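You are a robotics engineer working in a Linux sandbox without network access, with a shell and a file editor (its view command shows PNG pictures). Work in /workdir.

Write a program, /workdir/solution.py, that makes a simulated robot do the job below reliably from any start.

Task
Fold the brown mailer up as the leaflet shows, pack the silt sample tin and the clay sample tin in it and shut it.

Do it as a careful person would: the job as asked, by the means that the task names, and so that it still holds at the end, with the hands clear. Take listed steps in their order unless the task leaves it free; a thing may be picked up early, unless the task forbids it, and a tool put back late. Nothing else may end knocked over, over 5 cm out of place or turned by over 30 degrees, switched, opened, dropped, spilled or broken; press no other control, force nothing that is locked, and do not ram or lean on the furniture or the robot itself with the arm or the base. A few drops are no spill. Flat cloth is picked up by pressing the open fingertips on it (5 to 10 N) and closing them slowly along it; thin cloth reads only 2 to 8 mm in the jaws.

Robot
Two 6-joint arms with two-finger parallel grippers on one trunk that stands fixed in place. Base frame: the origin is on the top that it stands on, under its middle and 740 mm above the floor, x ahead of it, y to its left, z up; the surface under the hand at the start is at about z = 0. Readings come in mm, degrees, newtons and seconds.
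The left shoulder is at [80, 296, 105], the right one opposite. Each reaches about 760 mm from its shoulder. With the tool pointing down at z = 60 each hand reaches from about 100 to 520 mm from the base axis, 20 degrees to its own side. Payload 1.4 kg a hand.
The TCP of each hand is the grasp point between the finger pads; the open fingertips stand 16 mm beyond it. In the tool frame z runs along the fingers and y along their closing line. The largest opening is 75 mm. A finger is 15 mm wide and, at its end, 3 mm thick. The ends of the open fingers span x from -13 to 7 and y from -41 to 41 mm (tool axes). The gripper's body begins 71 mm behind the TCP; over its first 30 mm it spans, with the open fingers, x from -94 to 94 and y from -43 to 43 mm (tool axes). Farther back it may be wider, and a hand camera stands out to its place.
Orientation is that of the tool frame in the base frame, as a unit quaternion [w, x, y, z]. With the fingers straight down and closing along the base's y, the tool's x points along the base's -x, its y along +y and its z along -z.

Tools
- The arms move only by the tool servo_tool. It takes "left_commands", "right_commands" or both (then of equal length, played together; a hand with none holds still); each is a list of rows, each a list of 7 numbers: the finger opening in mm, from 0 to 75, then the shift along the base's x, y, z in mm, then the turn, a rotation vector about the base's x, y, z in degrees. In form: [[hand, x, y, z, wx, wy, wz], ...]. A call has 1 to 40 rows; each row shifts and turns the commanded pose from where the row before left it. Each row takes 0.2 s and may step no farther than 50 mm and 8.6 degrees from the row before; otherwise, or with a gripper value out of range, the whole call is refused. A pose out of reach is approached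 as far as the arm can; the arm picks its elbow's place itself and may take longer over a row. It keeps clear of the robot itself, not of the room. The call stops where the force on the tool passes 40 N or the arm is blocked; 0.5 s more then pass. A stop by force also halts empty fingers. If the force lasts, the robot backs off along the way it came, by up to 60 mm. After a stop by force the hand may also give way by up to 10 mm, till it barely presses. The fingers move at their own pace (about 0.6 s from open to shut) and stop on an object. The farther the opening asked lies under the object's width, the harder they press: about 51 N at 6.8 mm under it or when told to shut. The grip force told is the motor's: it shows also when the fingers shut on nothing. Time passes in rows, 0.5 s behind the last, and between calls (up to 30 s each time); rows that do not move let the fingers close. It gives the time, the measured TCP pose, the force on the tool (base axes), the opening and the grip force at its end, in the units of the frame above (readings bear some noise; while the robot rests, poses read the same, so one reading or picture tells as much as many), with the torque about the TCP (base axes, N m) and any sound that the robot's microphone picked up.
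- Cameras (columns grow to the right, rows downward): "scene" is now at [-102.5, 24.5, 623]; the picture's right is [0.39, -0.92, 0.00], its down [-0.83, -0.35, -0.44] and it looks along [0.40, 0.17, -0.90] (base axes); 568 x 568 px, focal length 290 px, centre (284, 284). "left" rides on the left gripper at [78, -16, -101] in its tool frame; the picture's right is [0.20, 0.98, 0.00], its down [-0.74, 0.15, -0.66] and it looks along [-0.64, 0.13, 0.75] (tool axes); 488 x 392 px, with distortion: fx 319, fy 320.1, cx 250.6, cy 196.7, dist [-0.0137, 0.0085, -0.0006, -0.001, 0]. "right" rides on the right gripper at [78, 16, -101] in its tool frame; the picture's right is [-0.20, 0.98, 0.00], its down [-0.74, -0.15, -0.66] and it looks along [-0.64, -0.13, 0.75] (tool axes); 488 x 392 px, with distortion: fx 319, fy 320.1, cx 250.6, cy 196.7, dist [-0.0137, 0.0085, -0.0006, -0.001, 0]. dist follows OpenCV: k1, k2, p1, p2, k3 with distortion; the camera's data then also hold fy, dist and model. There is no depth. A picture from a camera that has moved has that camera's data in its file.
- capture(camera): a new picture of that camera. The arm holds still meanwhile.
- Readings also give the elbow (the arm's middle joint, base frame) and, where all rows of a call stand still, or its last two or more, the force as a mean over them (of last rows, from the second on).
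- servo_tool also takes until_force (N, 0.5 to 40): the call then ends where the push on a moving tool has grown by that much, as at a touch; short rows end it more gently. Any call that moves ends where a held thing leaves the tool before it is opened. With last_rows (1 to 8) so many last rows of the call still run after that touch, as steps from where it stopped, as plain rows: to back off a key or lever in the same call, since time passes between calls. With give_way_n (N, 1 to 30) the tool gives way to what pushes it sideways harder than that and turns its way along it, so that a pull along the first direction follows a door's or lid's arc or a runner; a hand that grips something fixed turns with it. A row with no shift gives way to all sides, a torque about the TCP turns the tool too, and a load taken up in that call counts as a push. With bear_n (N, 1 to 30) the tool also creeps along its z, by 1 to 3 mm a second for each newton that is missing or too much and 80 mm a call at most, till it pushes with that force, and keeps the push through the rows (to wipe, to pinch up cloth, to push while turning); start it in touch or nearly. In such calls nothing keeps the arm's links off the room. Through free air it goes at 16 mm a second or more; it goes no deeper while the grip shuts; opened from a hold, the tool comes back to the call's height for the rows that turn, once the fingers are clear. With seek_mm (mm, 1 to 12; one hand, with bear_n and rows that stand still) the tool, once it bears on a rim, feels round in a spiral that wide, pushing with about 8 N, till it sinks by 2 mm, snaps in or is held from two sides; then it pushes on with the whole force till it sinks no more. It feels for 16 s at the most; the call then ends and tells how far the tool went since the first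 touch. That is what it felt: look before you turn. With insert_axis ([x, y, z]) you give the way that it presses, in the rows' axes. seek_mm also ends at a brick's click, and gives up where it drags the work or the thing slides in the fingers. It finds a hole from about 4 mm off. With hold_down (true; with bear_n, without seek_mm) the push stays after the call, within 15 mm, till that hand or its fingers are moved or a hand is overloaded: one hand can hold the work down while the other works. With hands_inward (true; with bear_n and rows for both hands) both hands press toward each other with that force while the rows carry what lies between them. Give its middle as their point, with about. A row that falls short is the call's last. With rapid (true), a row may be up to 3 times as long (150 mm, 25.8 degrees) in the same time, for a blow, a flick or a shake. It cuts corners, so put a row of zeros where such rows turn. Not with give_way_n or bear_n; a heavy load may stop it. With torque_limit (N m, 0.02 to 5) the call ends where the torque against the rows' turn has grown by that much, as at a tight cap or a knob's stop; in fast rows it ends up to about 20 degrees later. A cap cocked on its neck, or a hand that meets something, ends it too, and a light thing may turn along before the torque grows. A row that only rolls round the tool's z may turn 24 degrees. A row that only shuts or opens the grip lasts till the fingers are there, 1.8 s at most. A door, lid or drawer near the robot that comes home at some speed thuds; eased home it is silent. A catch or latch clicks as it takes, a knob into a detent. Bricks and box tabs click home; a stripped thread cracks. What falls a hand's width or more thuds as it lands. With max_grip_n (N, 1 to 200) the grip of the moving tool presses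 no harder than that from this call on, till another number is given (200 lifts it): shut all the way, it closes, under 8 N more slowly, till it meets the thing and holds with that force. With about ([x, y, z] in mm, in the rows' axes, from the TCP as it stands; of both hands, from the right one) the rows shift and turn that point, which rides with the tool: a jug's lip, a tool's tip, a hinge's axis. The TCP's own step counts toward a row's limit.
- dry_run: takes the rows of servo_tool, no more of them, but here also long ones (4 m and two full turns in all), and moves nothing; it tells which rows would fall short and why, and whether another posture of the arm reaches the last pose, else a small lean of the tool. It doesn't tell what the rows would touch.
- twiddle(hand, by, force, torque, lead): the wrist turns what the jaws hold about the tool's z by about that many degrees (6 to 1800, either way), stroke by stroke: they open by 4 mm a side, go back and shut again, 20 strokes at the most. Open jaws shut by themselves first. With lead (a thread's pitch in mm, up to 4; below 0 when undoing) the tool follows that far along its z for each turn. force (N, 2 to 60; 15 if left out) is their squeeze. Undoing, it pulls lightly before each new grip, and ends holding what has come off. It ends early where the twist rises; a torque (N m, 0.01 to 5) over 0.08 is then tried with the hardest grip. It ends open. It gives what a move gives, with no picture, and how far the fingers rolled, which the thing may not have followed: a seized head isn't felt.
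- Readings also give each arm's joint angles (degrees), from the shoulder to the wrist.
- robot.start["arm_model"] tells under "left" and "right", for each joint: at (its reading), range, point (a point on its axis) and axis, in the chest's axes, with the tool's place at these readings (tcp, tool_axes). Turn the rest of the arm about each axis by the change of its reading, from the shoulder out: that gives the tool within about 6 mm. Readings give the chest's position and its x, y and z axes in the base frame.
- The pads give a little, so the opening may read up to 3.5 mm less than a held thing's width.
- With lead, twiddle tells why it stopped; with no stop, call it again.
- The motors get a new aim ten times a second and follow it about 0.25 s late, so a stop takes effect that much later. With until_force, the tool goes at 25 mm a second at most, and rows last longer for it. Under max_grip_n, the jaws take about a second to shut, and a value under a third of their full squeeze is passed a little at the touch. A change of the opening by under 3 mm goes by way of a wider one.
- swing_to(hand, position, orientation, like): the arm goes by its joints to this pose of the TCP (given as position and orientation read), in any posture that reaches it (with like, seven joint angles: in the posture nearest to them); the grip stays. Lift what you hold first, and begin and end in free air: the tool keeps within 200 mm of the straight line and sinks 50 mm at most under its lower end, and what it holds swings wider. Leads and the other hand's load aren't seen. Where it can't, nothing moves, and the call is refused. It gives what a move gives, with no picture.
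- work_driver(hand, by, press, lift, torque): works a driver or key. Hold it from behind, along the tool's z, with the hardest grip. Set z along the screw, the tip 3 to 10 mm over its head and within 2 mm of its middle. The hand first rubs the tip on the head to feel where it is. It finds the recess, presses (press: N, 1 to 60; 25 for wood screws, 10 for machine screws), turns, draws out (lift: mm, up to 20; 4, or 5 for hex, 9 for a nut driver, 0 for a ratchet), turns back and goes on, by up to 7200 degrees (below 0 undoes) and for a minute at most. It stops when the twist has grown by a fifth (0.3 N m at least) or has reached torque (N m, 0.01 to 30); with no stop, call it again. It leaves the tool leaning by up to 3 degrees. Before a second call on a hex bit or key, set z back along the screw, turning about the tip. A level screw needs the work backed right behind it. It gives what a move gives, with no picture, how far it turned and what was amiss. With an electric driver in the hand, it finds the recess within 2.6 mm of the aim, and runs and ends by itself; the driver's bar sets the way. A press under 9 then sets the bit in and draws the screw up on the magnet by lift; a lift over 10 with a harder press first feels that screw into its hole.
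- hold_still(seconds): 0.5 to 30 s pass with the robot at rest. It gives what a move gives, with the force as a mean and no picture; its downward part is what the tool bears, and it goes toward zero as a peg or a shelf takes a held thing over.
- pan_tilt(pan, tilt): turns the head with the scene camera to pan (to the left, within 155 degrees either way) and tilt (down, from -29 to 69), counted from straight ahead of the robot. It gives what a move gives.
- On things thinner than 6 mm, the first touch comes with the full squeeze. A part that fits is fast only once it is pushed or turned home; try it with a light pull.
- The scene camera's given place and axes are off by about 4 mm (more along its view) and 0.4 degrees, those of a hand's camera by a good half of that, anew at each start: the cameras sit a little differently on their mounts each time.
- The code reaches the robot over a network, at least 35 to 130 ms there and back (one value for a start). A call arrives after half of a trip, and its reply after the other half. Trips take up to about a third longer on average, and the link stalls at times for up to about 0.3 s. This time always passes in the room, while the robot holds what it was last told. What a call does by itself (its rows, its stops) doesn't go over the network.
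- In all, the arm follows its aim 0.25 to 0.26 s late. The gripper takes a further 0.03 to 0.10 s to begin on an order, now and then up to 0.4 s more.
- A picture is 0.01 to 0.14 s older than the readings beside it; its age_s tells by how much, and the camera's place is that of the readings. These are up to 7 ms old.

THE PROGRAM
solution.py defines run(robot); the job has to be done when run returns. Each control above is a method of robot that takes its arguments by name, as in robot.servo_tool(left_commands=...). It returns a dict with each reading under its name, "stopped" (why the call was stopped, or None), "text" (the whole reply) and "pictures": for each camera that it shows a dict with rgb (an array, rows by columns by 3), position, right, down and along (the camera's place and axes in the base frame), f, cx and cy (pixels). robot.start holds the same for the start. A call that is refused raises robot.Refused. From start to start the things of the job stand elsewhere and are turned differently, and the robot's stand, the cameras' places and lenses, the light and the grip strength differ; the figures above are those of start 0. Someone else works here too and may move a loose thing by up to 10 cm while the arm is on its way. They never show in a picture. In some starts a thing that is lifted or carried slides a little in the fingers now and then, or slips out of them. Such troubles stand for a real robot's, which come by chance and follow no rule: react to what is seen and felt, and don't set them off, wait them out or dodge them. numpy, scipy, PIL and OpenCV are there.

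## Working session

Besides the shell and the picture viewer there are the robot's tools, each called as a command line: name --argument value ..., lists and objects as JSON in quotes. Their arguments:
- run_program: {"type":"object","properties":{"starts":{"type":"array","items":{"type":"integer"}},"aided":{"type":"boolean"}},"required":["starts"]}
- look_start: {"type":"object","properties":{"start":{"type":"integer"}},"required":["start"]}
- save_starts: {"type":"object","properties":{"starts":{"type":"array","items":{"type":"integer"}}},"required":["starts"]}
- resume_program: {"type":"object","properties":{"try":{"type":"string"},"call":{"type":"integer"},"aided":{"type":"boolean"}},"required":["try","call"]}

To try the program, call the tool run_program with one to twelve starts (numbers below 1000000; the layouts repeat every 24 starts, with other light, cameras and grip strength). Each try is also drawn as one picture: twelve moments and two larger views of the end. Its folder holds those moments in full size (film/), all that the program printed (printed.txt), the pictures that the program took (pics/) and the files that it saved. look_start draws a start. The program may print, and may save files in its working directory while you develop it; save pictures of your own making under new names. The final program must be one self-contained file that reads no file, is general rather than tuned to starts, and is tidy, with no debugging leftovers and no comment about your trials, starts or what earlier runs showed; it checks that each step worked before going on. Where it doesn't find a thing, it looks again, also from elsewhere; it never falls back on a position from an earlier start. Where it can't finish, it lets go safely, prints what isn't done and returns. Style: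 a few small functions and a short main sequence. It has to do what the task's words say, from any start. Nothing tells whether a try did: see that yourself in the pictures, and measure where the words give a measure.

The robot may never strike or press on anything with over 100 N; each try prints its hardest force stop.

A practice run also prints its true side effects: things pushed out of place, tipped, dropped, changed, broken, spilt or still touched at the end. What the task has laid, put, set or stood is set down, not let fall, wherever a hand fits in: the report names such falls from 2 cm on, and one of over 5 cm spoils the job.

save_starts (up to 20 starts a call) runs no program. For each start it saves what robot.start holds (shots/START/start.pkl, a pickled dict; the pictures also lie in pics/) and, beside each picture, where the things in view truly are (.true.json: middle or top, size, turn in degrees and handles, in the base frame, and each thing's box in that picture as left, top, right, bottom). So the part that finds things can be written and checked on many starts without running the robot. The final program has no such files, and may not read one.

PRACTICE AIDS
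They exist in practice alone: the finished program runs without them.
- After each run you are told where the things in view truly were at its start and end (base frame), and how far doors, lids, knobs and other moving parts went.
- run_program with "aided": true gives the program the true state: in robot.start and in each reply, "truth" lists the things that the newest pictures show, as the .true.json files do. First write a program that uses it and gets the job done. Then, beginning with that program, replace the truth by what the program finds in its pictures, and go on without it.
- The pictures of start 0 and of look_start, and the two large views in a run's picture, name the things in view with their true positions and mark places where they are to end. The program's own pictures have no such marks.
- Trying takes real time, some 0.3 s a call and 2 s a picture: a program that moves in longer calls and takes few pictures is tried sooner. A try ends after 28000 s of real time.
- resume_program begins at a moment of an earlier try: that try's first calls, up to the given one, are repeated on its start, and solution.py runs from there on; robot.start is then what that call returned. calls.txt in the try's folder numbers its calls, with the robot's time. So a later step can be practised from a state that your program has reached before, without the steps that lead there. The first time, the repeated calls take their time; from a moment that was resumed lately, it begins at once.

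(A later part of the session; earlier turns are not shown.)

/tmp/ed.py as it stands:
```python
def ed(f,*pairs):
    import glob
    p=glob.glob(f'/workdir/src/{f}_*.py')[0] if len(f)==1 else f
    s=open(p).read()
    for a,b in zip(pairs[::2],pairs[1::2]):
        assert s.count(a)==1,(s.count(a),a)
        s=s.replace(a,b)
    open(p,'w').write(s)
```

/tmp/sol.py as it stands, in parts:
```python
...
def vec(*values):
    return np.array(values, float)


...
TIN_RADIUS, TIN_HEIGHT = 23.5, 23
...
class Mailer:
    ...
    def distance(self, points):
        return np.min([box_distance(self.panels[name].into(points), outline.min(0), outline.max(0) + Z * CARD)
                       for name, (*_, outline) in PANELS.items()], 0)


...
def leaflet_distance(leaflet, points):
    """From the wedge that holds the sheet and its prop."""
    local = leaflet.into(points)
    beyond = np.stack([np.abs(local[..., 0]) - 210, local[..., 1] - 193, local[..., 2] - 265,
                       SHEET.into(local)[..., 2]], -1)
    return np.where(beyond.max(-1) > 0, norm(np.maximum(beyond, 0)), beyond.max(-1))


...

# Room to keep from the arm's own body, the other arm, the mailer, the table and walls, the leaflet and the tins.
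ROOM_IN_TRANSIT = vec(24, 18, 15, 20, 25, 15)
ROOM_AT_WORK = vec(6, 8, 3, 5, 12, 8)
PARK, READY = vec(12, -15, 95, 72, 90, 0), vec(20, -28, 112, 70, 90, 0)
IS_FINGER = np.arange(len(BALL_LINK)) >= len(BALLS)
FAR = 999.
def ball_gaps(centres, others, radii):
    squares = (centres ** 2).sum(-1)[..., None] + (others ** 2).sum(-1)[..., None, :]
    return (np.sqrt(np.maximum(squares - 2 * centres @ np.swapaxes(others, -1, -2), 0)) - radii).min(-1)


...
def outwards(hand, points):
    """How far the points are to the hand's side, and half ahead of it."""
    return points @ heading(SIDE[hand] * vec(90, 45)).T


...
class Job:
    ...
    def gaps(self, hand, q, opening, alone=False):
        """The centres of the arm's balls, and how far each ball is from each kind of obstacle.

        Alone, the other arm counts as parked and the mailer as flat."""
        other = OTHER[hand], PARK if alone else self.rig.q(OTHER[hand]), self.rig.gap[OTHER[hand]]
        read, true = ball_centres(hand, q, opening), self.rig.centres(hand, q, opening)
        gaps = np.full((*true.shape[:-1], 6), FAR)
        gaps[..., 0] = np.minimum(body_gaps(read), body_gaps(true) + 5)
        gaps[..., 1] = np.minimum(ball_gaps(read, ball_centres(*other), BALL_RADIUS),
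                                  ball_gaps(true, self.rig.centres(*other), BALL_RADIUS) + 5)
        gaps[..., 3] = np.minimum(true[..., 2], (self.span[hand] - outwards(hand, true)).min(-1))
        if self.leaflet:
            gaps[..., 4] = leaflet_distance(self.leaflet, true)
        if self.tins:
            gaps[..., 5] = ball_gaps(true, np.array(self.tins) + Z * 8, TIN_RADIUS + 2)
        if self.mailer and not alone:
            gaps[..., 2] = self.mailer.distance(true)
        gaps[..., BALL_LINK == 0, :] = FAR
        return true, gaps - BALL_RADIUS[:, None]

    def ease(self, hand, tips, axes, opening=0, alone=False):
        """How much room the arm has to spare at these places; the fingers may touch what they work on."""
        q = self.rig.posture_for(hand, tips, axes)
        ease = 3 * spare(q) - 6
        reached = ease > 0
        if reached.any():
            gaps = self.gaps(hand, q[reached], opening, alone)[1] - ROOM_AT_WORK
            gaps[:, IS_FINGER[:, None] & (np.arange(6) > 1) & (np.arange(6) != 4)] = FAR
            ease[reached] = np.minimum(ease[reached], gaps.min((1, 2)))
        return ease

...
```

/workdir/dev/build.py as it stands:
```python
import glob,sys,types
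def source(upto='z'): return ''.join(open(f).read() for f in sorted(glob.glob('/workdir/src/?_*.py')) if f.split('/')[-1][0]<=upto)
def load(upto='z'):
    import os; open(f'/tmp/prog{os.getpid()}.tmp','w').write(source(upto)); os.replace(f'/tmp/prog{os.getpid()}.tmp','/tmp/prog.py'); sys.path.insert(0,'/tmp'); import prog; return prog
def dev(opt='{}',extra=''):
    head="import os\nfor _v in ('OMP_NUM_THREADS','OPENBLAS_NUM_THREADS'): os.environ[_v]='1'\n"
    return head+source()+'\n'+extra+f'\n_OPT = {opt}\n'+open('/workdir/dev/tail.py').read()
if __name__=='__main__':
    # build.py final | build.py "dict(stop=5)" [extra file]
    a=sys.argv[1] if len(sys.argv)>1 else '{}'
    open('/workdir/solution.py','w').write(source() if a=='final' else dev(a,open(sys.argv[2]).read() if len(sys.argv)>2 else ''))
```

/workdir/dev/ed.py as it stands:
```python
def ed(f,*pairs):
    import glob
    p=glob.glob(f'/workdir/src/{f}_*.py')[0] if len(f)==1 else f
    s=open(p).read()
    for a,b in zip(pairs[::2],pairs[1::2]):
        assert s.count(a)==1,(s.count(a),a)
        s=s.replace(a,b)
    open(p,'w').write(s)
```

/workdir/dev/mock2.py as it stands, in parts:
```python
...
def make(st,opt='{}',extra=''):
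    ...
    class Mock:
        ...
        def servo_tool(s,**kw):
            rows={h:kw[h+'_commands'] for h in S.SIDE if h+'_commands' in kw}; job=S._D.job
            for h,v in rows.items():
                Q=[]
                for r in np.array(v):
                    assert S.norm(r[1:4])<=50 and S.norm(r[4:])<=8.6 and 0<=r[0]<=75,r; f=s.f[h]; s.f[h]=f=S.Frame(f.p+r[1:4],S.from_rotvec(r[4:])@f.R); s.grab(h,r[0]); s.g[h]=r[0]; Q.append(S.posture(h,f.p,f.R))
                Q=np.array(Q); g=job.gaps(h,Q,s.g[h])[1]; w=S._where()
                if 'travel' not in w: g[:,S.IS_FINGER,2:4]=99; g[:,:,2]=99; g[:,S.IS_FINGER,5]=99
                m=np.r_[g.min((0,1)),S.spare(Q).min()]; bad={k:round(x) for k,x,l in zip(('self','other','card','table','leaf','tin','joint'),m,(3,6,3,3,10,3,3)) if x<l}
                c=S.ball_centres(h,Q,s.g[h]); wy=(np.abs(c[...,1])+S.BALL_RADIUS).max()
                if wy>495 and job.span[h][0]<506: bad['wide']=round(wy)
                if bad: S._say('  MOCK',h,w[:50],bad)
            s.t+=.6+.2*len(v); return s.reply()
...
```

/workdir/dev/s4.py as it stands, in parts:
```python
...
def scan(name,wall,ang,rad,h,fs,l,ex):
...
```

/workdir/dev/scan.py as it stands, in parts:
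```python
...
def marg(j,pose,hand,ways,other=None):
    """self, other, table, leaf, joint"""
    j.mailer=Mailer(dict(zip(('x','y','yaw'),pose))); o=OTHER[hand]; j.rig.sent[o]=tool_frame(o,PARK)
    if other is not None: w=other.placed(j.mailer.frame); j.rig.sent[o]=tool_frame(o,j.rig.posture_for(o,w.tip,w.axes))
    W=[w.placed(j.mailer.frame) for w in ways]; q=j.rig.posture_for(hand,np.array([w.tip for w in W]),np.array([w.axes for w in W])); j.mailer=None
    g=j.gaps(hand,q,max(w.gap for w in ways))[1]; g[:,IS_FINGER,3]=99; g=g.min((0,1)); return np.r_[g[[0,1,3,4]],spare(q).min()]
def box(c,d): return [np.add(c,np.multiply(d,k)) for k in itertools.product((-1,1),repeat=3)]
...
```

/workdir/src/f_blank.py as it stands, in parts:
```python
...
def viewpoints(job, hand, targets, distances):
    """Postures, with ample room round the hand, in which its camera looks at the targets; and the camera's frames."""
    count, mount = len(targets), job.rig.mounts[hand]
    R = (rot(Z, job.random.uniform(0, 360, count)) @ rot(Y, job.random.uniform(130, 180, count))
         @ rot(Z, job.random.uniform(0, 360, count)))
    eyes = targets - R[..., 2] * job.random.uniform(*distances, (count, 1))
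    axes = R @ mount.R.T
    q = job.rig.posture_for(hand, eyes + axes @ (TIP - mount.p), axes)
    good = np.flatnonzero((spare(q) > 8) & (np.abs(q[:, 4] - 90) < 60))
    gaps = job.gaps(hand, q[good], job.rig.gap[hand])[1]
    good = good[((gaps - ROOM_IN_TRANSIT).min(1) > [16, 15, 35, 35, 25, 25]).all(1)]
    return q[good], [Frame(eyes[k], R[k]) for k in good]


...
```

```bash
cd /workdir/dev; export OMP_NUM_THREADS=1; python3 - <<'E'
from ed import ed
ed('e','''the mailer, the table and walls, the leaflet and the tins.
ROOM_IN_TRANSIT = vec(24, 18, 15, 20, 25, 15)
ROOM_AT_WORK = vec(6, 8, 3, 5, 12, 8)''','''the mailer, the table, the tins, the leaflet and the walls.
ROOM_IN_TRANSIT = vec(24, 18, 15, 20, 15, 25, 15)
ROOM_AT_WORK = vec(6, 8, 3, 5, 8, 12, 3)''','''true.shape[:-1], 6), FAR)''','''true.shape[:-1], 7), FAR)''',
'''        gaps[..., 3] = np.minimum(true[..., 2], (self.span[hand] - outwards(hand, true)).min(-1))
        if self.leaflet:
            gaps[..., 4] = leaflet_distance(self.leaflet, true)
        if self.tins:
            gaps[..., 5] = ball_gaps(true, np.array(self.tins) + Z * 8, TIN_RADIUS + 2)
        if self.mailer and not alone:
            gaps[..., 2] = self.mailer.distance(true)
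''','''        if self.mailer and not alone:
            gaps[..., 2] = self.mailer.distance(true)
        gaps[..., 3] = true[..., 2]
        if self.tins:
            gaps[..., 4] = ball_gaps(true, np.array(self.tins) + Z * 8, TIN_RADIUS + 2)
        if self.leaflet:
            gaps[..., 5] = leaflet_distance(self.leaflet, true)
        gaps[..., 6] = (self.span[hand] - outwards(hand, true)).min(-1)
''','gaps[:, IS_FINGER[:, None] & (np.arange(6) > 1) & (np.arange(6) != 4)] = FAR','gaps[:, IS_FINGER, 2:5] = FAR')
ed('f','[16, 15, 35, 35, 25, 25]','[16, 15, 35, 35, 25, 25, 10]')
ed('/workdir/dev/mock2.py',"g[:,S.IS_FINGER,2:4]=99; g[:,:,2]=99; g[:,S.IS_FINGER,5]=99","g[:,S.IS_FINGER,2:5]=99; g[:,:,2]=99","('self','other','card','table','leaf','tin','joint'),m,(3,6,3,3,10,3,3))","('self','other','card','table','tin','leaf','wall','joint'),m,(3,6,3,3,3,10,0,3))")
ed('/workdir/dev/scan.py',"np.r_[g[[0,1,3,4]],","np.r_[g[[0,1]],g[[3,6]].min(),g[5],")
E
grep -n "gaps(" ../src/*.py
m(){ timeout 560 python3 mock2.py "dict(steps=lambda s:[s[0]]+s[2:5]+s[6:])" $@ ; }; m 22 > /tmp/mockA.txt 2>&1 & m 7 > /tmp/mockB.txt 2>&1; wait; cat /tmp/mockA.txt /tmp/mockB.txt; grep -E "MOCK|no route|TROUBLE" /tmp/trace{22,7}.txt | grep -v -E "slide_leaflet|'other': 4" | cut -c6-200; python3 build.py "dict(tries=4)"
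```

```text
../src/e_room.py:11:def ball_gaps(centres, others, radii):
../src/e_room.py:16:def body_gaps(centres):
../src/e_room.py:18:    own = np.where(BALL_LINK >= 3, ball_gaps(centres, centres[..., inner, :], BALL_RADIUS[inner]), FAR)
../src/e_room.py:19:    return np.minimum(own, ball_gaps(centres, KEPT_CLEAR[:, :3], KEPT_CLEAR[:, 3]))
../src/e_room.py:56:    def gaps(self, hand, q, opening, alone=False):
../src/e_room.py:63:        gaps[..., 0] = np.minimum(body_gaps(read), body_gaps(true) + 5)
../src/e_room.py:64:        gaps[..., 1] = np.minimum(ball_gaps(read, ball_centres(*other), BALL_RADIUS),
../src/e_room.py:65:                                  ball_gaps(true, self.rig.centres(*other), BALL_RADIUS) + 5)
../src/e_room.py:70:            gaps[..., 4] = ball_gaps(true, np.array(self.tins) + Z * 8, TIN_RADIUS + 2)
../src/e_room.py:83:            gaps = self.gaps(hand, q[reached], opening, alone)[1] - ROOM_AT_WORK
../src/e_room.py:118:        end_centres, end_gaps = self.gaps(hand, np.array([start, goal]), opening)
../src/e_room.py:121:            centres, gaps = self.gaps(hand, q, opening)
../src/e_room.py:154:            room = np.minimum(self.gaps(hand, places, 75)[1].min((1, 2)), 40)
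../src/f_blank.py:72:    gaps = job.gaps(hand, q[good], job.rig.gap[hand])[1]
# 22 ALL OK 919.1999999999999 
   pics 82 cpu 40 pushes 6
# 7 ALL OK 799.6000000000001 
   pics 74 cpu 39 pushes 3
trace7.txt:1   MOCK left servo_tool<travel<park<survey<persist {'wall': -49}
trace7.txt:4   MOCK right servo_tool<travel<park<survey<persist {'wall': -50}
```

run_program --starts '[77,93,94,79,88,74,72,73,85,91,76,92]' --aided true

```text
start 77: the program ran to its end; ended at 10 s after 11 calls; force stops 0; side effects: none; picture: runs/087_start77/film.png
truly, at the start (base frame, mm): brown mailer middle [248.0, -348.0, 2.0], turned -75.0 degrees; silt sample tin middle [40.0, 87.0, 12.0], turned 22.0 degrees; brown mailer inside top [251.0, -347.0, 3.0], turned -75.0 degrees; clay sample tin middle [434.0, -499.0, 12.0], turned -161.0 degrees; brown mailer right front ear middle [198.0, -473.0, 2.0], turned to -0.0 degrees (shut 90.0, open 0.0); brown mailer right wall top middle [286.0, -490.0, 2.0], turned to 0.0 degrees (shut 90.0, open 0.0); brown mailer right inner wall middle [293.0, -519.0, 2.0], turned to 0.0 degrees (shut 90.0, open 0.0); brown mailer right outer wall middle [278.0, -460.0, 2.0], turned to -0.0 degrees (shut 90.0, open 0.0); brown mailer front wall middle [169.0, -369.0, 2.0], turned to 0.0 degrees (shut 90.0, open 0.0); brown mailer right back ear middle [353.0, -432.0, 2.0], turned to 0.0 degrees (shut 90.0, open 0.0); brown mailer back wall middle [326.0, -327.0, 2.0], turned to -0.0 degrees (shut 90.0, open 0.0); brown mailer left front ear middle [142.0, -264.0, 2.0], turned to -0.0 degrees (shut 90.0, open 0.0); brown mailer right lid wing middle [429.0, -400.0, 2.0], turned to 0.0 degrees (shut 90.0, open 0.0); brown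 mailer left outer wall middle [218.0, -236.0, 2.0], turned to -0.0 degrees (shut 90.0, open 0.0); mailer leaflet middle [543.0, -94.0, 133.0], turned -51.0 degrees; brown mailer left wall top middle [210.0, -206.0, 2.0], turned to 0.0 degrees (shut 90.0, open 0.0)
truly, at the end (base frame, mm): brown mailer middle [248.0, -348.0, 2.0], turned -75.0 degrees; silt sample tin middle [40.0, 87.0, 12.0], turned 22.0 degrees; brown mailer inside top [251.0, -347.0, 3.0], turned -75.0 degrees; clay sample tin middle [434.0, -499.0, 12.0], turned -161.0 degrees; brown mailer left back ear middle [297.0, -222.0, 2.0], turned to 0.0 degrees (shut 90.0, open 0.0); brown mailer left lid wing middle [379.0, -212.0, 2.0], turned to 0.0 degrees (shut 90.0, open 0.0); brown mailer back wall middle [326.0, -327.0, 2.0], turned to -0.0 degrees (shut 90.0, open 0.0); brown mailer left outer wall middle [218.0, -236.0, 2.0], turned to -0.0 degrees (shut 90.0, open 0.0); brown mailer left wall top middle [210.0, -206.0, 2.0], turned to 0.0 degrees (shut 90.0, open 0.0); brown mailer lid middle [404.0, -306.0, 2.0], turned to -0.0 degrees (shut 90.0, open 0.0); brown mailer left inner wall middle [202.0, -177.0, 2.0], turned to 0.0 degrees (shut 90.0, open 0.0); brown mailer left front ear middle [142.0, -264.0, 2.0], turned to -0.0 degrees (shut 90.0, open 0.0); brown mailer tuck flap middle [477.0, -286.0, 2.0], turned to -0.0 degrees (shut 90.0, open 0.0); brown mailer front wall middle [169.0, -369.0, 2.0], turned to 0.0 degrees (shut 90.0, open 0.0); brown mailer right back ear middle [353.0, -432.0, 2.0], turned to 0.0 degrees (shut 90.0, open 0.0); brown mailer right lid wing middle [429.0, -400.0, 2.0], turned to 0.0 degrees (shut 90.0, open 0.0)
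truly, parts that move: brown mailer right front ear turns from 90 (shut) to 0 (open) degrees: -0 at the start, -0 to -0 on the way, -0 at the end; brown mailer right wall top turns from 90 (shut) to 0 (open) degrees: 0 at the start, 0 to 0 on the way, 0 at the end; brown mailer right inner wall turns from 90 (shut) to 0 (open) degrees: 0 at the start, 0 to 0 on the way, 0 at the end; brown mailer right outer wall turns from 90 (shut) to 0 (open) degrees: -0 at the start, -0 to -0 on the way, -0 at the end; brown mailer front wall turns from 90 (shut) to 0 (open) degrees: 0 at the start, 0 to 0 on the way, 0 at the end; brown mailer right back ear turns from 90 (shut) to 0 (open) degrees: 0 at the start, 0 to 0 on the way, 0 at the end; brown mailer back wall turns from 90 (shut) to 0 (open) degrees: -0 at the start, -0 to -0 on the way, -0 at the end; brown mailer left front ear turns from 90 (shut) to 0 (open) degrees: -0 at the start, -0 to -0 on the way, -0 at the end
FAILED 1 IndexError('index -1 is out of bounds for axis 0 with size 0') ['persist:1972', '_logged:2121', 'learn_errors:1121', 'spread_views:1078', 'percentile:4292', '_quantile_unchecked:4569', '_ureduce:3914', '_quantile_ureduce_func:4744', '_quantile:4866']  @248,-348,-75

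start 93: the program ran to its end; ended at 12 s after 11 calls; force stops 0; side effects: none; picture: runs/087_start93/film.png
truly, at the start (base frame, mm): brown mailer middle [281.0, -305.0, 2.0], turned -79.0 degrees; silt sample tin middle [126.0, -89.0, 12.0], turned -70.0 degrees; brown mailer inside top [285.0, -304.0, 3.0], turned -79.0 degrees; clay sample tin middle [408.0, -582.0, 12.0], turned 132.0 degrees; brown mailer right front ear middle [222.0, -427.0, 2.0], turned to -0.0 degrees (shut 90.0, open 0.0); brown mailer right inner wall middle [313.0, -479.0, 2.0], turned to 0.0 degrees (shut 90.0, open 0.0); brown mailer right wall top middle [308.0, -450.0, 2.0], turned to 0.0 degrees (shut 90.0, open 0.0); brown mailer right outer wall middle [302.0, -419.0, 2.0], turned to -0.0 degrees (shut 90.0, open 0.0); brown mailer front wall middle [201.0, -320.0, 2.0], turned to 0.0 degrees (shut 90.0, open 0.0); brown mailer right back ear middle [380.0, -397.0, 2.0], turned to 0.0 degrees (shut 90.0, open 0.0); mailer leaflet middle [496.0, -51.0, 133.0], turned -34.0 degrees; brown mailer back wall middle [361.0, -290.0, 2.0], turned to -0.0 degrees (shut 90.0, open 0.0); brown mailer left front ear middle [183.0, -213.0, 2.0], turned to -0.0 degrees (shut 90.0, open 0.0); brown mailer right lid wing middle [458.0, -371.0, 2.0], turned to 0.0 degrees (shut 90.0, open 0.0); brown mailer left outer wall middle [260.0, -191.0, 2.0], turned to -0.0 degrees (shut 90.0, open 0.0); brown mailer lid middle [440.0, -276.0, 2.0], turned to -0.0 degrees (shut 90.0, open 0.0)
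truly, at the end (base frame, mm): brown mailer middle [281.0, -305.0, 2.0], turned -79.0 degrees; silt sample tin middle [126.0, -89.0, 12.0], turned -70.0 degrees; brown mailer inside top [285.0, -304.0, 3.0], turned -79.0 degrees; clay sample tin middle [408.0, -582.0, 12.0], turned 132.0 degrees; brown mailer back wall middle [361.0, -290.0, 2.0], turned to -0.0 degrees (shut 90.0, open 0.0); brown mailer left back ear middle [340.0, -184.0, 2.0], turned to 0.0 degrees (shut 90.0, open 0.0); brown mailer left outer wall middle [260.0, -191.0, 2.0], turned to -0.0 degrees (shut 90.0, open 0.0); brown mailer left wall top middle [254.0, -161.0, 2.0], turned to 0.0 degrees (shut 90.0, open 0.0); brown mailer front wall middle [201.0, -320.0, 2.0], turned to 0.0 degrees (shut 90.0, open 0.0); brown mailer left front ear middle [183.0, -213.0, 2.0], turned to -0.0 degrees (shut 90.0, open 0.0); brown mailer left inner wall middle [249.0, -131.0, 2.0], turned to 0.0 degrees (shut 90.0, open 0.0); brown mailer left lid wing middle [423.0, -180.0, 2.0], turned to 0.0 degrees (shut 90.0, open 0.0); brown mailer lid middle [440.0, -276.0, 2.0], turned to -0.0 degrees (shut 90.0, open 0.0); brown mailer right back ear middle [380.0, -397.0, 2.0], turned to 0.0 degrees (shut 90.0, open 0.0); brown mailer right outer wall middle [302.0, -419.0, 2.0], turned to -0.0 degrees (shut 90.0, open 0.0); brown mailer right lid wing middle [458.0, -371.0, 2.0], turned to 0.0 degrees (shut 90.0, open 0.0)
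truly, parts that move: brown mailer right front ear turns from 90 (shut) to 0 (open) degrees: -0 at the start, -0 to -0 on the way, -0 at the end; brown mailer right inner wall turns from 90 (shut) to 0 (open) degrees: 0 at the start, 0 to 0 on the way, 0 at the end; brown mailer right wall top turns from 90 (shut) to 0 (open) degrees: 0 at the start, 0 to 0 on the way, 0 at the end; brown mailer right outer wall turns from 90 (shut) to 0 (open) degrees: -0 at the start, -0 to -0 on the way, -0 at the end; brown mailer front wall turns from 90 (shut) to 0 (open) degrees: 0 at the start, 0 to 0 on the way, 0 at the end; brown mailer right back ear turns from 90 (shut) to 0 (open) degrees: 0 at the start, 0 to 0 on the way, 0 at the end; brown mailer back wall turns from 90 (shut) to 0 (open) degrees: -0 at the start, -0 to -0 on the way, -0 at the end; brown mailer left front ear turns from 90 (shut) to 0 (open) degrees: -0 at the start, -0 to -0 on the way, -0 at the end
FAILED 1 IndexError('index -1 is out of bounds for axis 0 with size 0') ['persist:1972', '_logged:2121', 'learn_errors:1121', 'spread_views:1078', 'percentile:4292', '_quantile_unchecked:4569', '_ureduce:3914', '_quantile_ureduce_func:4744', '_quantile:4866']  @281,-305,-79

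start 94: the program ran to its end; ended at 12 s after 11 calls; force stops 0; side effects: none; picture: runs/087_start94/film.png
truly, at the start (base frame, mm): brown mailer middle [232.0, -369.0, 2.0], turned -23.0 degrees; silt sample tin middle [132.0, -67.0, 12.0], turned -123.0 degrees; brown mailer inside top [234.0, -365.0, 3.0], turned -23.0 degrees; clay sample tin middle [582.0, -493.0, 12.0], turned -166.0 degrees; brown mailer front wall middle [200.0, -443.0, 2.0], turned to 0.0 degrees (shut 90.0, open 0.0); brown mailer right front ear middle [300.0, -485.0, 2.0], turned to -0.0 degrees (shut 90.0, open 0.0); brown mailer right outer wall middle [339.0, -415.0, 2.0], turned to -0.0 degrees (shut 90.0, open 0.0); brown mailer left outer wall middle [126.0, -323.0, 2.0], turned to -0.0 degrees (shut 90.0, open 0.0); brown mailer right wall top middle [367.0, -427.0, 2.0], turned to 0.0 degrees (shut 90.0, open 0.0); brown mailer right inner wall middle [395.0, -439.0, 2.0], turned to 0.0 degrees (shut 90.0, open 0.0); brown mailer left inner wall middle [69.0, -298.0, 2.0], turned to 0.0 degrees (shut 90.0, open 0.0); brown mailer back wall middle [264.0, -294.0, 2.0], turned to -0.0 degrees (shut 90.0, open 0.0); brown mailer right back ear middle [363.0, -338.0, 2.0], turned to 0.0 degrees (shut 90.0, open 0.0); brown mailer left back ear middle [164.0, -252.0, 2.0], turned to 0.0 degrees (shut 90.0, open 0.0); mailer leaflet middle [487.0, -66.0, 133.0], turned -45.0 degrees; brown mailer lid middle [296.0, -220.0, 2.0], turned to -0.0 degrees (shut 90.0, open 0.0)
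truly, at the end (base frame, mm): brown mailer middle [232.0, -369.0, 2.0], turned -23.0 degrees; silt sample tin middle [132.0, -67.0, 12.0], turned -123.0 degrees; brown mailer inside top [234.0, -365.0, 3.0], turned -23.0 degrees; clay sample tin middle [582.0, -493.0, 12.0], turned -166.0 degrees; brown mailer lid middle [296.0, -220.0, 2.0], turned to -0.0 degrees (shut 90.0, open 0.0); brown mailer back wall middle [264.0, -294.0, 2.0], turned to -0.0 degrees (shut 90.0, open 0.0); brown mailer right lid wing middle [385.0, -258.0, 2.0], turned to 0.0 degrees (shut 90.0, open 0.0); brown mailer tuck flap middle [326.0, -151.0, 2.0], turned to -0.0 degrees (shut 90.0, open 0.0); brown mailer right back ear middle [363.0, -338.0, 2.0], turned to 0.0 degrees (shut 90.0, open 0.0); brown mailer left lid wing middle [207.0, -181.0, 2.0], turned to 0.0 degrees (shut 90.0, open 0.0); brown mailer left back ear middle [164.0, -252.0, 2.0], turned to 0.0 degrees (shut 90.0, open 0.0); brown mailer right outer wall middle [339.0, -415.0, 2.0], turned to -0.0 degrees (shut 90.0, open 0.0); mailer leaflet middle [487.0, -66.0, 133.0], turned -45.0 degrees; brown mailer right wall top middle [367.0, -427.0, 2.0], turned to 0.0 degrees (shut 90.0, open 0.0); brown mailer left outer wall middle [126.0, -323.0, 2.0], turned to -0.0 degrees (shut 90.0, open 0.0); brown mailer right inner wall middle [395.0, -439.0, 2.0], turned to 0.0 degrees (shut 90.0, open 0.0)
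truly, parts that move: brown mailer front wall turns from 90 (shut) to 0 (open) degrees: 0 at the start, 0 to 0 on the way, 0 at the end; brown mailer right front ear turns from 90 (shut) to 0 (open) degrees: -0 at the start, -0 to -0 on the way, -0 at the end; brown mailer right outer wall turns from 90 (shut) to 0 (open) degrees: -0 at the start, -0 to -0 on the way, -0 at the end; brown mailer left outer wall turns from 90 (shut) to 0 (open) degrees: -0 at the start, -0 to -0 on the way, -0 at the end; brown mailer right wall top turns from 90 (shut) to 0 (open) degrees: 0 at the start, 0 to 0 on the way, 0 at the end; brown mailer right inner wall turns from 90 (shut) to 0 (open) degrees: 0 at the start, 0 to 0 on the way, 0 at the end; brown mailer left inner wall turns from 90 (shut) to 0 (open) degrees: 0 at the start, 0 to 0 on the way, 0 at the end; brown mailer back wall turns from 90 (shut) to 0 (open) degrees: -0 at the start, -0 to -0 on the way, -0 at the end
FAILED 1 IndexError('index -1 is out of bounds for axis 0 with size 0') ['persist:1972', '_logged:2121', 'learn_errors:1121', 'spread_views:1078', 'percentile:4292', '_quantile_unchecked:4569', '_ureduce:3914', '_quantile_ureduce_func:4744', '_quantile:4866']  @232,-369,-23

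start 79: the program ran to its end; ended at 1179 s after 610 calls; force stops 0; side effects: none; picture: runs/087_start79/film.png
truly, at the start (base frame, mm): brown mailer middle [148.0, 104.0, 2.0], turned -87.0 degrees; silt sample tin middle [97.0, 475.0, 12.0], turned 119.0 degrees; brown mailer inside top [152.0, 104.0, 3.0], turned -87.0 degrees; clay sample tin middle [288.0, -111.0, 12.0], turned -25.0 degrees; brown mailer left lid wing middle [305.0, 209.0, 2.0], turned to 0.0 degrees (shut 90.0, open 0.0); brown mailer tuck flap middle [385.0, 117.0, 2.0], turned to -0.0 degrees (shut 90.0, open 0.0); brown mailer left back ear middle [222.0, 217.0, 2.0], turned to 0.0 degrees (shut 90.0, open 0.0); mailer leaflet middle [511.0, 92.0, 133.0], turned -92.0 degrees; brown mailer lid middle [309.0, 113.0, 2.0], turned to -0.0 degrees (shut 90.0, open 0.0); brown mailer back wall middle [230.0, 108.0, 2.0], turned to -0.0 degrees (shut 90.0, open 0.0); brown mailer left inner wall middle [139.0, 281.0, 2.0], turned to 0.0 degrees (shut 90.0, open 0.0); brown mailer left wall top middle [140.0, 251.0, 2.0], turned to 0.0 degrees (shut 90.0, open 0.0); brown mailer left outer wall middle [142.0, 220.0, 2.0], turned to -0.0 degrees (shut 90.0, open 0.0); brown mailer right lid wing middle [315.0, 16.0, 2.0], turned to 0.0 degrees (shut 90.0, open 0.0); brown mailer right inner wall middle [157.0, -73.0, 2.0], turned to 0.0 degrees (shut 90.0, open 0.0); brown mailer right back ear middle [234.0, 0.0, 2.0], turned to 0.0 degrees (shut 90.0, open 0.0)
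truly, at the end (base frame, mm): silt sample tin middle [205.0, -78.0, 15.0], turned -106.0 degrees; brown mailer right wall top middle [204.0, -133.0, 57.0], turned to 82.0 degrees (shut 90.0, open 0.0); brown mailer right inner wall middle [205.0, -129.0, 30.0], turned to 97.2 degrees (shut 90.0, open 0.0); brown mailer lid middle [212.0, -48.0, 55.0], turned to 90.7 degrees (shut 90.0, open 0.0); brown mailer left wall top middle [219.0, 37.0, 57.0], turned to 80.6 degrees (shut 90.0, open 0.0); mailer leaflet middle [511.0, 92.0, 133.0], turned -92.0 degrees; brown mailer left inner wall middle [219.0, 33.0, 31.0], turned to 98.6 degrees (shut 90.0, open 0.0); brown mailer front wall middle [157.0, -43.0, 29.0], turned to 89.0 degrees (shut 90.0, open 0.0)
truly, parts that move: brown mailer left lid wing turns from 90 (shut) to 0 (open) degrees: 0 at the start, -0.2 to 162.3 on the way, 96.3 at the end; brown mailer tuck flap turns from 90 (shut) to 0 (open) degrees: -0 at the start, -0 to 132.5 on the way, 88.9 at the end; brown mailer left back ear turns from 90 (shut) to 0 (open) degrees: 0 at the start, -60 to 156 on the way, 89.5 at the end; brown mailer lid turns from 90 (shut) to 0 (open) degrees: -0 at the start, -6.4 to 90.7 on the way, 90.7 at the end; brown mailer back wall turns from 90 (shut) to 0 (open) degrees: -0 at the start, -0 to 156.6 on the way, 91.4 at the end; brown mailer left inner wall turns from 90 (shut) to 0 (open) degrees: 0 at the start, 0 to 110.9 on the way, 98.6 at the end; brown mailer left wall top turns from 90 (shut) to 0 (open) degrees: 0 at the start, -0.9 to 84.1 on the way, 80.6 at the end; brown mailer left outer wall turns from 90 (shut) to 0 (open) degrees: -0 at the start, -0.1 to 90.5 on the way, 89.6 at the end
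trouble 6 247 Trouble('the back panel does not stay folded') ['lift_lid:1720', 'check:1671'] back=12 rwi=26 @93,-6,-96
trouble 12 480 NoWay('no free way is found for the left arm') ['lock_side:1873', 'roll_side_in:1846', 'take_hold:1772'] front=91 back=90 lfea=93 lbea=93 rfea=90 rbea=90 rwi=-7 rwa=90 rri=82 rli=97 @220,-8,-62
trouble 12 481 NoWay('no free way is found for the left arm') ['lock_side:1873', 'roll_side_in:1846', 'take_hold:1772'] front=91 back=90 lfea=93 lbea=93 rfea=90 rbea=90 rwi=-7 rwa=90 rri=82 rli=97 @220,-8,-62
ALL OK 1178.9 front=89 back=91 lid=91 flap=89 lfea=90 lbea=90 lwi=96 lwa=90 lri=81 lli=99 rfea=90 rbea=90 rwi=96 rwa=90 rri=82 rli=97 @212,-48,-95

start 88: the program ran to its end; ended at 1382 s after 744 calls; force stops 0; side effects: none; picture: runs/087_start88/film.png
truly, at the start (base frame, mm): brown mailer middle [120.0, 101.0, 2.0], turned -95.0 degrees; silt sample tin middle [156.0, 460.0, 12.0], turned -62.0 degrees; brown mailer inside top [124.0, 101.0, 3.0], turned -95.0 degrees; clay sample tin middle [58.0, -170.0, 12.0], turned 152.0 degrees; brown mailer left lid wing middle [290.0, 184.0, 2.0], turned to 0.0 degrees (shut 90.0, open 0.0); brown mailer left back ear middle [209.0, 202.0, 2.0], turned to 0.0 degrees (shut 90.0, open 0.0); brown mailer tuck flap middle [357.0, 81.0, 2.0], turned to -0.0 degrees (shut 90.0, open 0.0); mailer leaflet middle [519.0, 67.0, 133.0], turned -86.0 degrees; brown mailer lid middle [281.0, 87.0, 2.0], turned to -0.0 degrees (shut 90.0, open 0.0); brown mailer left inner wall middle [135.0, 277.0, 2.0], turned to 0.0 degrees (shut 90.0, open 0.0); brown mailer left wall top middle [132.0, 247.0, 2.0], turned to 0.0 degrees (shut 90.0, open 0.0); brown mailer left outer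 wall middle [130.0, 217.0, 2.0], turned to -0.0 degrees (shut 90.0, open 0.0); brown mailer back wall middle [201.0, 94.0, 2.0], turned to -0.0 degrees (shut 90.0, open 0.0); brown mailer right lid wing middle [274.0, -9.0, 2.0], turned to 0.0 degrees (shut 90.0, open 0.0); brown mailer right back ear middle [191.0, -14.0, 2.0], turned to 0.0 degrees (shut 90.0, open 0.0); brown mailer left front ear middle [49.0, 216.0, 2.0], turned to -0.0 degrees (shut 90.0, open 0.0)
truly, at the end (base frame, mm): silt sample tin middle [214.0, -80.0, 15.0], turned 74.0 degrees; brown mailer right wall top middle [214.0, -134.0, 57.0], turned to 80.6 degrees (shut 90.0, open 0.0); brown mailer right inner wall middle [214.0, -130.0, 31.0], turned to 98.6 degrees (shut 90.0, open 0.0); brown mailer lid middle [220.0, -49.0, 55.0], turned to 89.9 degrees (shut 90.0, open 0.0); brown mailer left wall top middle [226.0, 36.0, 57.0], turned to 80.3 degrees (shut 90.0, open 0.0); brown mailer left inner wall middle [226.0, 32.0, 31.0], turned to 98.8 degrees (shut 90.0, open 0.0); mailer leaflet middle [519.0, 67.0, 133.0], turned -86.0 degrees; brown mailer front wall middle [166.0, -45.0, 29.0], turned to 89.0 degrees (shut 90.0, open 0.0)
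truly, parts that move: brown mailer left lid wing turns from 90 (shut) to 0 (open) degrees: 0 at the start, -0.1 to 162 on the way, 96.2 at the end; brown mailer left back ear turns from 90 (shut) to 0 (open) degrees: 0 at the start, -27.7 to 157 on the way, 89.5 at the end; brown mailer tuck flap turns from 90 (shut) to 0 (open) degrees: -0 at the start, -0.2 to 135 on the way, 89.7 at the end; brown mailer lid turns from 90 (shut) to 0 (open) degrees: -0 at the start, -2.4 to 89.9 on the way, 89.9 at the end; brown mailer left inner wall turns from 90 (shut) to 0 (open) degrees: 0 at the start, 0 to 110.7 on the way, 98.8 at the end; brown mailer left wall top turns from 90 (shut) to 0 (open) degrees: 0 at the start, -0.9 to 85.9 on the way, 80.3 at the end; brown mailer left outer wall turns from 90 (shut) to 0 (open) degrees: -0 at the start, -0.1 to 90.6 on the way, 89.6 at the end; brown mailer back wall turns from 90 (shut) to 0 (open) degrees: -0 at the start, -0.1 to 147.6 on the way, 91.4 at the end
trouble 9 477 Trouble('the right back ear panel does not stay folded') ['fold_ears:1835', 'check:1671'] front=92 back=88 lfea=-41 lbea=-13 rfea=88 rbea=7 rwi=-5 @187,41,-89
trouble 9 505 Trouble('the right back ear panel does not stay folded') ['fold_ears:1835', 'check:1671'] front=92 back=87 lfea=-41 lbea=-13 rfea=88 rbea=12 rwi=-5 @190,43,-87
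ALL OK 1382.2 front=89 back=91 lid=90 flap=90 lfea=90 lbea=90 lwi=96 lwa=90 lri=80 lli=99 rfea=90 rbea=89 rwi=97 rwa=90 rri=81 rli=99 @220,-49,-94

start 74: the program ran to its end; ended at 1288 s after 687 calls; force stops 0; side effects: none; picture: runs/087_start74/film.png
truly, at the start (base frame, mm): brown mailer middle [149.0, -141.0, 2.0], turned -102.0 degrees; silt sample tin middle [100.0, 114.0, 12.0], turned 135.0 degrees; brown mailer inside top [153.0, -142.0, 3.0], turned -102.0 degrees; clay sample tin middle [172.0, -481.0, 12.0], turned -159.0 degrees; mailer leaflet middle [522.0, -202.0, 133.0], turned -81.0 degrees; brown mailer tuck flap middle [381.0, -192.0, 2.0], turned to -0.0 degrees (shut 90.0, open 0.0); brown mailer right lid wing middle [287.0, -270.0, 2.0], turned to 0.0 degrees (shut 90.0, open 0.0); brown mailer lid middle [307.0, -176.0, 2.0], turned to -0.0 degrees (shut 90.0, open 0.0); brown mailer right back ear middle [204.0, -264.0, 2.0], turned to 0.0 degrees (shut 90.0, open 0.0); brown mailer back wall middle [229.0, -158.0, 2.0], turned to -0.0 degrees (shut 90.0, open 0.0); brown mailer left lid wing middle [328.0, -81.0, 2.0], turned to 0.0 degrees (shut 90.0, open 0.0); brown mailer right outer wall middle [124.0, -254.0, 2.0], turned to -0.0 degrees (shut 90.0, open 0.0); brown mailer right wall top middle [117.0, -284.0, 2.0], turned to 0.0 degrees (shut 90.0, open 0.0); brown mailer left back ear middle [251.0, -52.0, 2.0], turned to 0.0 degrees (shut 90.0, open 0.0); brown mailer right inner wall middle [111.0, -314.0, 2.0], turned to 0.0 degrees (shut 90.0, open 0.0); brown mailer left inner wall middle [187.0, 32.0, 2.0], turned to 0.0 degrees (shut 90.0, open 0.0)
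truly, at the end (base frame, mm): silt sample tin middle [206.0, -67.0, 15.0], turned 144.0 degrees; brown mailer right wall top middle [209.0, -126.0, 57.0], turned to 83.0 degrees (shut 90.0, open 0.0); brown mailer right outer wall middle [209.0, -129.0, 29.0], turned to 89.5 degrees (shut 90.0, open 0.0); mailer leaflet middle [523.0, -202.0, 133.0], turned -81.0 degrees; brown mailer right inner wall middle [209.0, -122.0, 30.0], turned to 96.2 degrees (shut 90.0, open 0.0); brown mailer left wall top middle [216.0, 45.0, 57.0], turned to 80.9 degrees (shut 90.0, open 0.0); brown mailer lid middle [213.0, -40.0, 56.0], turned to 89.2 degrees (shut 90.0, open 0.0); brown mailer left outer wall middle [216.0, 48.0, 29.0], turned to 89.6 degrees (shut 90.0, open 0.0); brown mailer left inner wall middle [216.0, 41.0, 31.0], turned to 98.2 degrees (shut 90.0, open 0.0); brown mailer tuck flap middle [161.0, -38.0, 31.0], turned to 90.4 degrees (shut 90.0, open 0.0); brown mailer front wall middle [158.0, -38.0, 29.0], turned to 89.0 degrees (shut 90.0, open 0.0)
truly, parts that move: brown mailer tuck flap turns from 90 (shut) to 0 (open) degrees: -0 at the start, -0 to 134.1 on the way, 90.4 at the end; brown mailer right lid wing turns from 90 (shut) to 0 (open) degrees: 0 at the start, -34.2 to 162.2 on the way, 95.7 at the end; brown mailer lid turns from 90 (shut) to 0 (open) degrees: -0 at the start, -1.6 to 89.2 on the way, 89.2 at the end; brown mailer right back ear turns from 90 (shut) to 0 (open) degrees: 0 at the start, -37 to 154.6 on the way, 89.4 at the end; brown mailer back wall turns from 90 (shut) to 0 (open) degrees: -0 at the start, -0 to 150.3 on the way, 91.4 at the end; brown mailer left lid wing turns from 90 (shut) to 0 (open) degrees: 0 at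 the start, -0.1 to 162.8 on the way, 96.7 at the end; brown mailer right outer wall turns from 90 (shut) to 0 (open) degrees: -0 at the start, -0 to 90.6 on the way, 89.5 at the end; brown mailer right wall top turns from 90 (shut) to 0 (open) degrees: 0 at the start, -0.1 to 83.1 on the way, 83 at the end
ALL OK 1288.2 front=89 back=91 lid=89 flap=90 lfea=90 lbea=89 lwi=97 lwa=90 lri=81 lli=98 rfea=90 rbea=89 rwi=96 rwa=90 rri=83 rli=96 @212,-40,-92

start 72: the program ran to its end; ended at 1172 s after 600 calls; force stops 0; side effects: none; picture: runs/087_start72/film.png
truly, at the start (base frame, mm): brown mailer middle [136.0, 154.0, 2.0], turned -89.0 degrees; silt sample tin middle [117.0, 486.0, 12.0], turned 150.0 degrees; brown mailer inside top [140.0, 154.0, 3.0], turned -89.0 degrees; clay sample tin middle [338.0, -176.0, 12.0], turned 123.0 degrees; brown mailer tuck flap middle [374.0, 158.0, 2.0], turned to -0.0 degrees (shut 90.0, open 0.0); brown mailer left lid wing middle [297.0, 253.0, 2.0], turned to 0.0 degrees (shut 90.0, open 0.0); brown mailer lid middle [298.0, 156.0, 2.0], turned to -0.0 degrees (shut 90.0, open 0.0); mailer leaflet middle [517.0, 105.0, 133.0], turned -81.0 degrees; brown mailer left back ear middle [215.0, 263.0, 2.0], turned to 0.0 degrees (shut 90.0, open 0.0); brown mailer back wall middle [218.0, 155.0, 2.0], turned to -0.0 degrees (shut 90.0, open 0.0); brown mailer right lid wing middle [300.0, 59.0, 2.0], turned to 0.0 degrees (shut 90.0, open 0.0); brown mailer right back ear middle [218.0, 46.0, 2.0], turned to 0.0 degrees (shut 90.0, open 0.0); brown mailer left outer wall middle [134.0, 270.0, 2.0], turned to -0.0 degrees (shut 90.0, open 0.0); brown mailer left wall top middle [134.0, 300.0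, 2.0], turned to 0.0 degrees (shut 90.0, open 0.0); brown mailer left inner wall middle [133.0, 331.0, 2.0], turned to 0.0 degrees (shut 90.0, open 0.0); brown mailer right outer wall middle [138.0, 38.0, 2.0], turned to -0.0 degrees (shut 90.0, open 0.0)
truly, at the end (base frame, mm): silt sample tin middle [215.0, -73.0, 15.0], turned -103.0 degrees; brown mailer right wall top middle [215.0, -131.0, 57.0], turned to 80.5 degrees (shut 90.0, open 0.0); brown mailer right inner wall middle [215.0, -127.0, 31.0], turned to 98.7 degrees (shut 90.0, open 0.0); brown mailer lid middle [220.0, -46.0, 55.0], turned to 90.5 degrees (shut 90.0, open 0.0); brown mailer left wall top middle [224.0, 39.0, 57.0], turned to 80.5 degrees (shut 90.0, open 0.0); mailer leaflet middle [517.0, 105.0, 133.0], turned -81.0 degrees; brown mailer left inner wall middle [224.0, 36.0, 31.0], turned to 98.7 degrees (shut 90.0, open 0.0); brown mailer front wall middle [165.0, -43.0, 29.0], turned to 89.0 degrees (shut 90.0, open 0.0)
truly, parts that move: brown mailer tuck flap turns from 90 (shut) to 0 (open) degrees: -0 at the start, -0 to 136 on the way, 89.1 at the end; brown mailer left lid wing turns from 90 (shut) to 0 (open) degrees: 0 at the start, -0.1 to 162.2 on the way, 94.9 at the end; brown mailer lid turns from 90 (shut) to 0 (open) degrees: -0 at the start, -3 to 90.5 on the way, 90.5 at the end; brown mailer left back ear turns from 90 (shut) to 0 (open) degrees: 0 at the start, -43.6 to 150.3 on the way, 89.5 at the end; brown mailer back wall turns from 90 (shut) to 0 (open) degrees: -0 at the start, -0 to 151.9 on the way, 91.4 at the end; brown mailer right lid wing turns from 90 (shut) to 0 (open) degrees: 0 at the start, -34.5 to 162.1 on the way, 95.4 at the end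; brown mailer right back ear turns from 90 (shut) to 0 (open) degrees: 0 at the start, -43.6 to 152.4 on the way, 89.5 at the end; brown mailer left outer wall turns from 90 (shut) to 0 (open) degrees: -0 at the start, -0.1 to 90.5 on the way, 89.6 at the end
ALL OK 1171.9 front=89 back=91 lid=90 flap=89 lfea=90 lbea=90 lwi=95 lwa=90 lri=80 lli=99 rfea=90 rbea=90 rwi=95 rwa=90 rri=80 rli=99 @219,-46,-93

start 73: the program ran to its end; ended at 1101 s after 761 calls; force stops 0; side effects: none; picture: runs/087_start73/film.png
truly, at the start (base frame, mm): brown mailer middle [149.0, 128.0, 2.0], turned 117.0 degrees; silt sample tin middle [187.0, -176.0, 12.0], turned -10.0 degrees; brown mailer inside top [146.0, 126.0, 3.0], turned 117.0 degrees; clay sample tin middle [101.0, 555.0, 12.0], turned 125.0 degrees; brown mailer front wall middle [221.0, 165.0, 2.0], turned to 0.0 degrees (shut 90.0, open 0.0); brown mailer right front ear middle [170.0, 261.0, 2.0], turned to -0.0 degrees (shut 90.0, open 0.0); brown mailer left front ear middle [270.0, 68.0, 2.0], turned to -0.0 degrees (shut 90.0, open 0.0); brown mailer right outer wall middle [96.0, 231.0, 2.0], turned to -0.0 degrees (shut 90.0, open 0.0); brown mailer left inner wall middle [231.0, -30.0, 2.0], turned to 0.0 degrees (shut 90.0, open 0.0); brown mailer right wall top middle [82.0, 258.0, 2.0], turned to 0.0 degrees (shut 90.0, open 0.0); brown mailer right inner wall middle [68.0, 285.0, 2.0], turned to 0.0 degrees (shut 90.0, open 0.0); brown mailer left outer wall middle [203.0, 25.0, 2.0], turned to -0.0 degrees (shut 90.0, open 0.0); brown mailer left wall top middle [217.0, -3.0, 2.0], turned to 0.0 degrees (shut 90.0, open 0.0); brown mailer back wall middle [77.0, 90.0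, 2.0], turned to -0.0 degrees (shut 90.0, open 0.0); brown mailer right back ear middle [28.0, 187.0, 2.0], turned to 0.0 degrees (shut 90.0, open 0.0); brown mailer left back ear middle [128.0, -5.0, 2.0], turned to 0.0 degrees (shut 90.0, open 0.0)
truly, at the end (base frame, mm): brown mailer middle [102.0, -6.0, 2.0], turned -92.0 degrees; silt sample tin middle [223.0, -374.0, 12.0], turned 126.0 degrees; brown mailer inside top [106.0, -6.0, 3.0], turned -92.0 degrees; brown mailer right lid wing middle [261.0, -109.0, 2.0], turned to 0.0 degrees (shut 90.0, open 0.0); brown mailer left lid wing middle [267.0, 85.0, 2.0], turned to 0.0 degrees (shut 90.0, open 0.0); brown mailer right back ear middle [179.0, -117.0, 2.0], turned to 0.0 degrees (shut 90.0, open 0.0); brown mailer left back ear middle [186.0, 99.0, 2.0], turned to 0.1 degrees (shut 90.0, open 0.0); brown mailer left inner wall middle [108.0, 171.0, 2.0], turned to 0.1 degrees (shut 90.0, open 0.0); brown mailer right inner wall middle [96.0, -183.0, 2.0], turned to 0.1 degrees (shut 90.0, open 0.0); brown mailer tuck flap middle [340.0, -14.0, 2.0], turned to 0.0 degrees (shut 90.0, open 0.0); brown mailer left wall top middle [107.0, 140.0, 2.0], turned to -0.1 degrees (shut 90.0, open 0.0); brown mailer right wall top middle [97.0, -153.0, 2.0], turned to -0.1 degrees (shut 90.0, open 0.0); brown mailer lid middle [263.0, -12.0, 2.0], turned to -0.0 degrees (shut 90.0, open 0.0); brown mailer right outer wall middle [98.0, -122.0, 2.0], turned to 0.0 degrees (shut 90.0, open 0.0); brown mailer left outer wall middle [106.0, 110.0, 2.0], turned to 0.0 degrees (shut 90.0, open 0.0); brown mailer back wall middle [184.0, -9.0, 2.0], turned to 0.0 degrees (shut 90.0, open 0.0)
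truly, parts that move: brown mailer front wall turns from 90 (shut) to 0 (open) degrees: 0 at the start, -0.2 to 0.1 on the way, 0.1 at the end; brown mailer right front ear turns from 90 (shut) to 0 (open) degrees: -0 at the start, -0 to 0.1 on the way, 0.1 at the end; brown mailer left front ear turns from 90 (shut) to 0 (open) degrees: -0 at the start, -0 to 0.1 on the way, 0 at the end; brown mailer right outer wall turns from 90 (shut) to 0 (open) degrees: -0 at the start, -0 to -0 on the way, 0 at the end; brown mailer left inner wall turns from 90 (shut) to 0 (open) degrees: 0 at the start, 0 to 0.2 on the way, 0.1 at the end; brown mailer right wall top turns from 90 (shut) to 0 (open) degrees: 0 at the start, -0.2 to 0 on the way, -0.1 at the end; brown mailer right inner wall turns from 90 (shut) to 0 (open) degrees: 0 at the start, 0 to 0.2 on the way, 0.1 at the end; brown mailer left outer wall turns from 90 (shut) to 0 (open) degrees: -0 at the start, -0 to 0.1 on the way, 0 at the end
trouble 4 572 Trouble('the blank does not slide into place') ['lay_blank:1428']  @116,-103,-81
FAILED 5 IndexError('index -1 is out of bounds for axis 0 with size 0') ['persist:1972', '_logged:2121', 'learn_errors:1121', 'spread_views:1078', 'percentile:4292', '_quantile_unchecked:4569', '_ureduce:3914', '_quantile_ureduce_func:4744', '_quantile:4866']  @102,-6,-92

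start 85: the program ran to its end; ended at 1221 s after 685 calls; force stops 0; side effects: pressed on wallx- with the arm or base; picture: runs/087_start85/film.png
truly, at the start (base frame, mm): brown mailer middle [139.0, -136.0, 2.0], turned 72.0 degrees; silt sample tin middle [51.0, -484.0, 12.0], turned -137.0 degrees; brown mailer inside top [135.0, -135.0, 3.0], turned 72.0 degrees; clay sample tin middle [84.0, 113.0, 12.0], turned 32.0 degrees; brown mailer left front ear middle [181.0, -264.0, 2.0], turned to -0.0 degrees (shut 90.0, open 0.0); brown mailer front wall middle [216.0, -161.0, 2.0], turned to 0.0 degrees (shut 90.0, open 0.0); brown mailer right front ear middle [249.0, -58.0, 2.0], turned to -0.0 degrees (shut 90.0, open 0.0); brown mailer left outer wall middle [102.0, -246.0, 2.0], turned to -0.0 degrees (shut 90.0, open 0.0); brown mailer left wall top middle [93.0, -275.0, 2.0], turned to 0.0 degrees (shut 90.0, open 0.0); brown mailer left inner wall middle [83.0, -304.0, 2.0], turned to 0.0 degrees (shut 90.0, open 0.0); brown mailer right inner wall middle [194.0, 33.0, 2.0], turned to 0.0 degrees (shut 90.0, open 0.0); brown mailer right outer wall middle [175.0, -26.0, 2.0], turned to -0.0 degrees (shut 90.0, open 0.0); brown mailer right wall top middle [184.0, 4.0, 2.0], turned to 0.0 degrees (shut 90.0, open 0.0); brown mailer left back ear middle [29.0, -214.0, 2.0], turned to 0.0 degrees (shut 90.0, open 0.0); brown mailer back wall middle [61.0, -110.0, 2.0], turned to -0.0 degrees (shut 90.0, open 0.0); brown mailer right back ear middle [96.0, -8.0, 2.0], turned to 0.0 degrees (shut 90.0, open 0.0)
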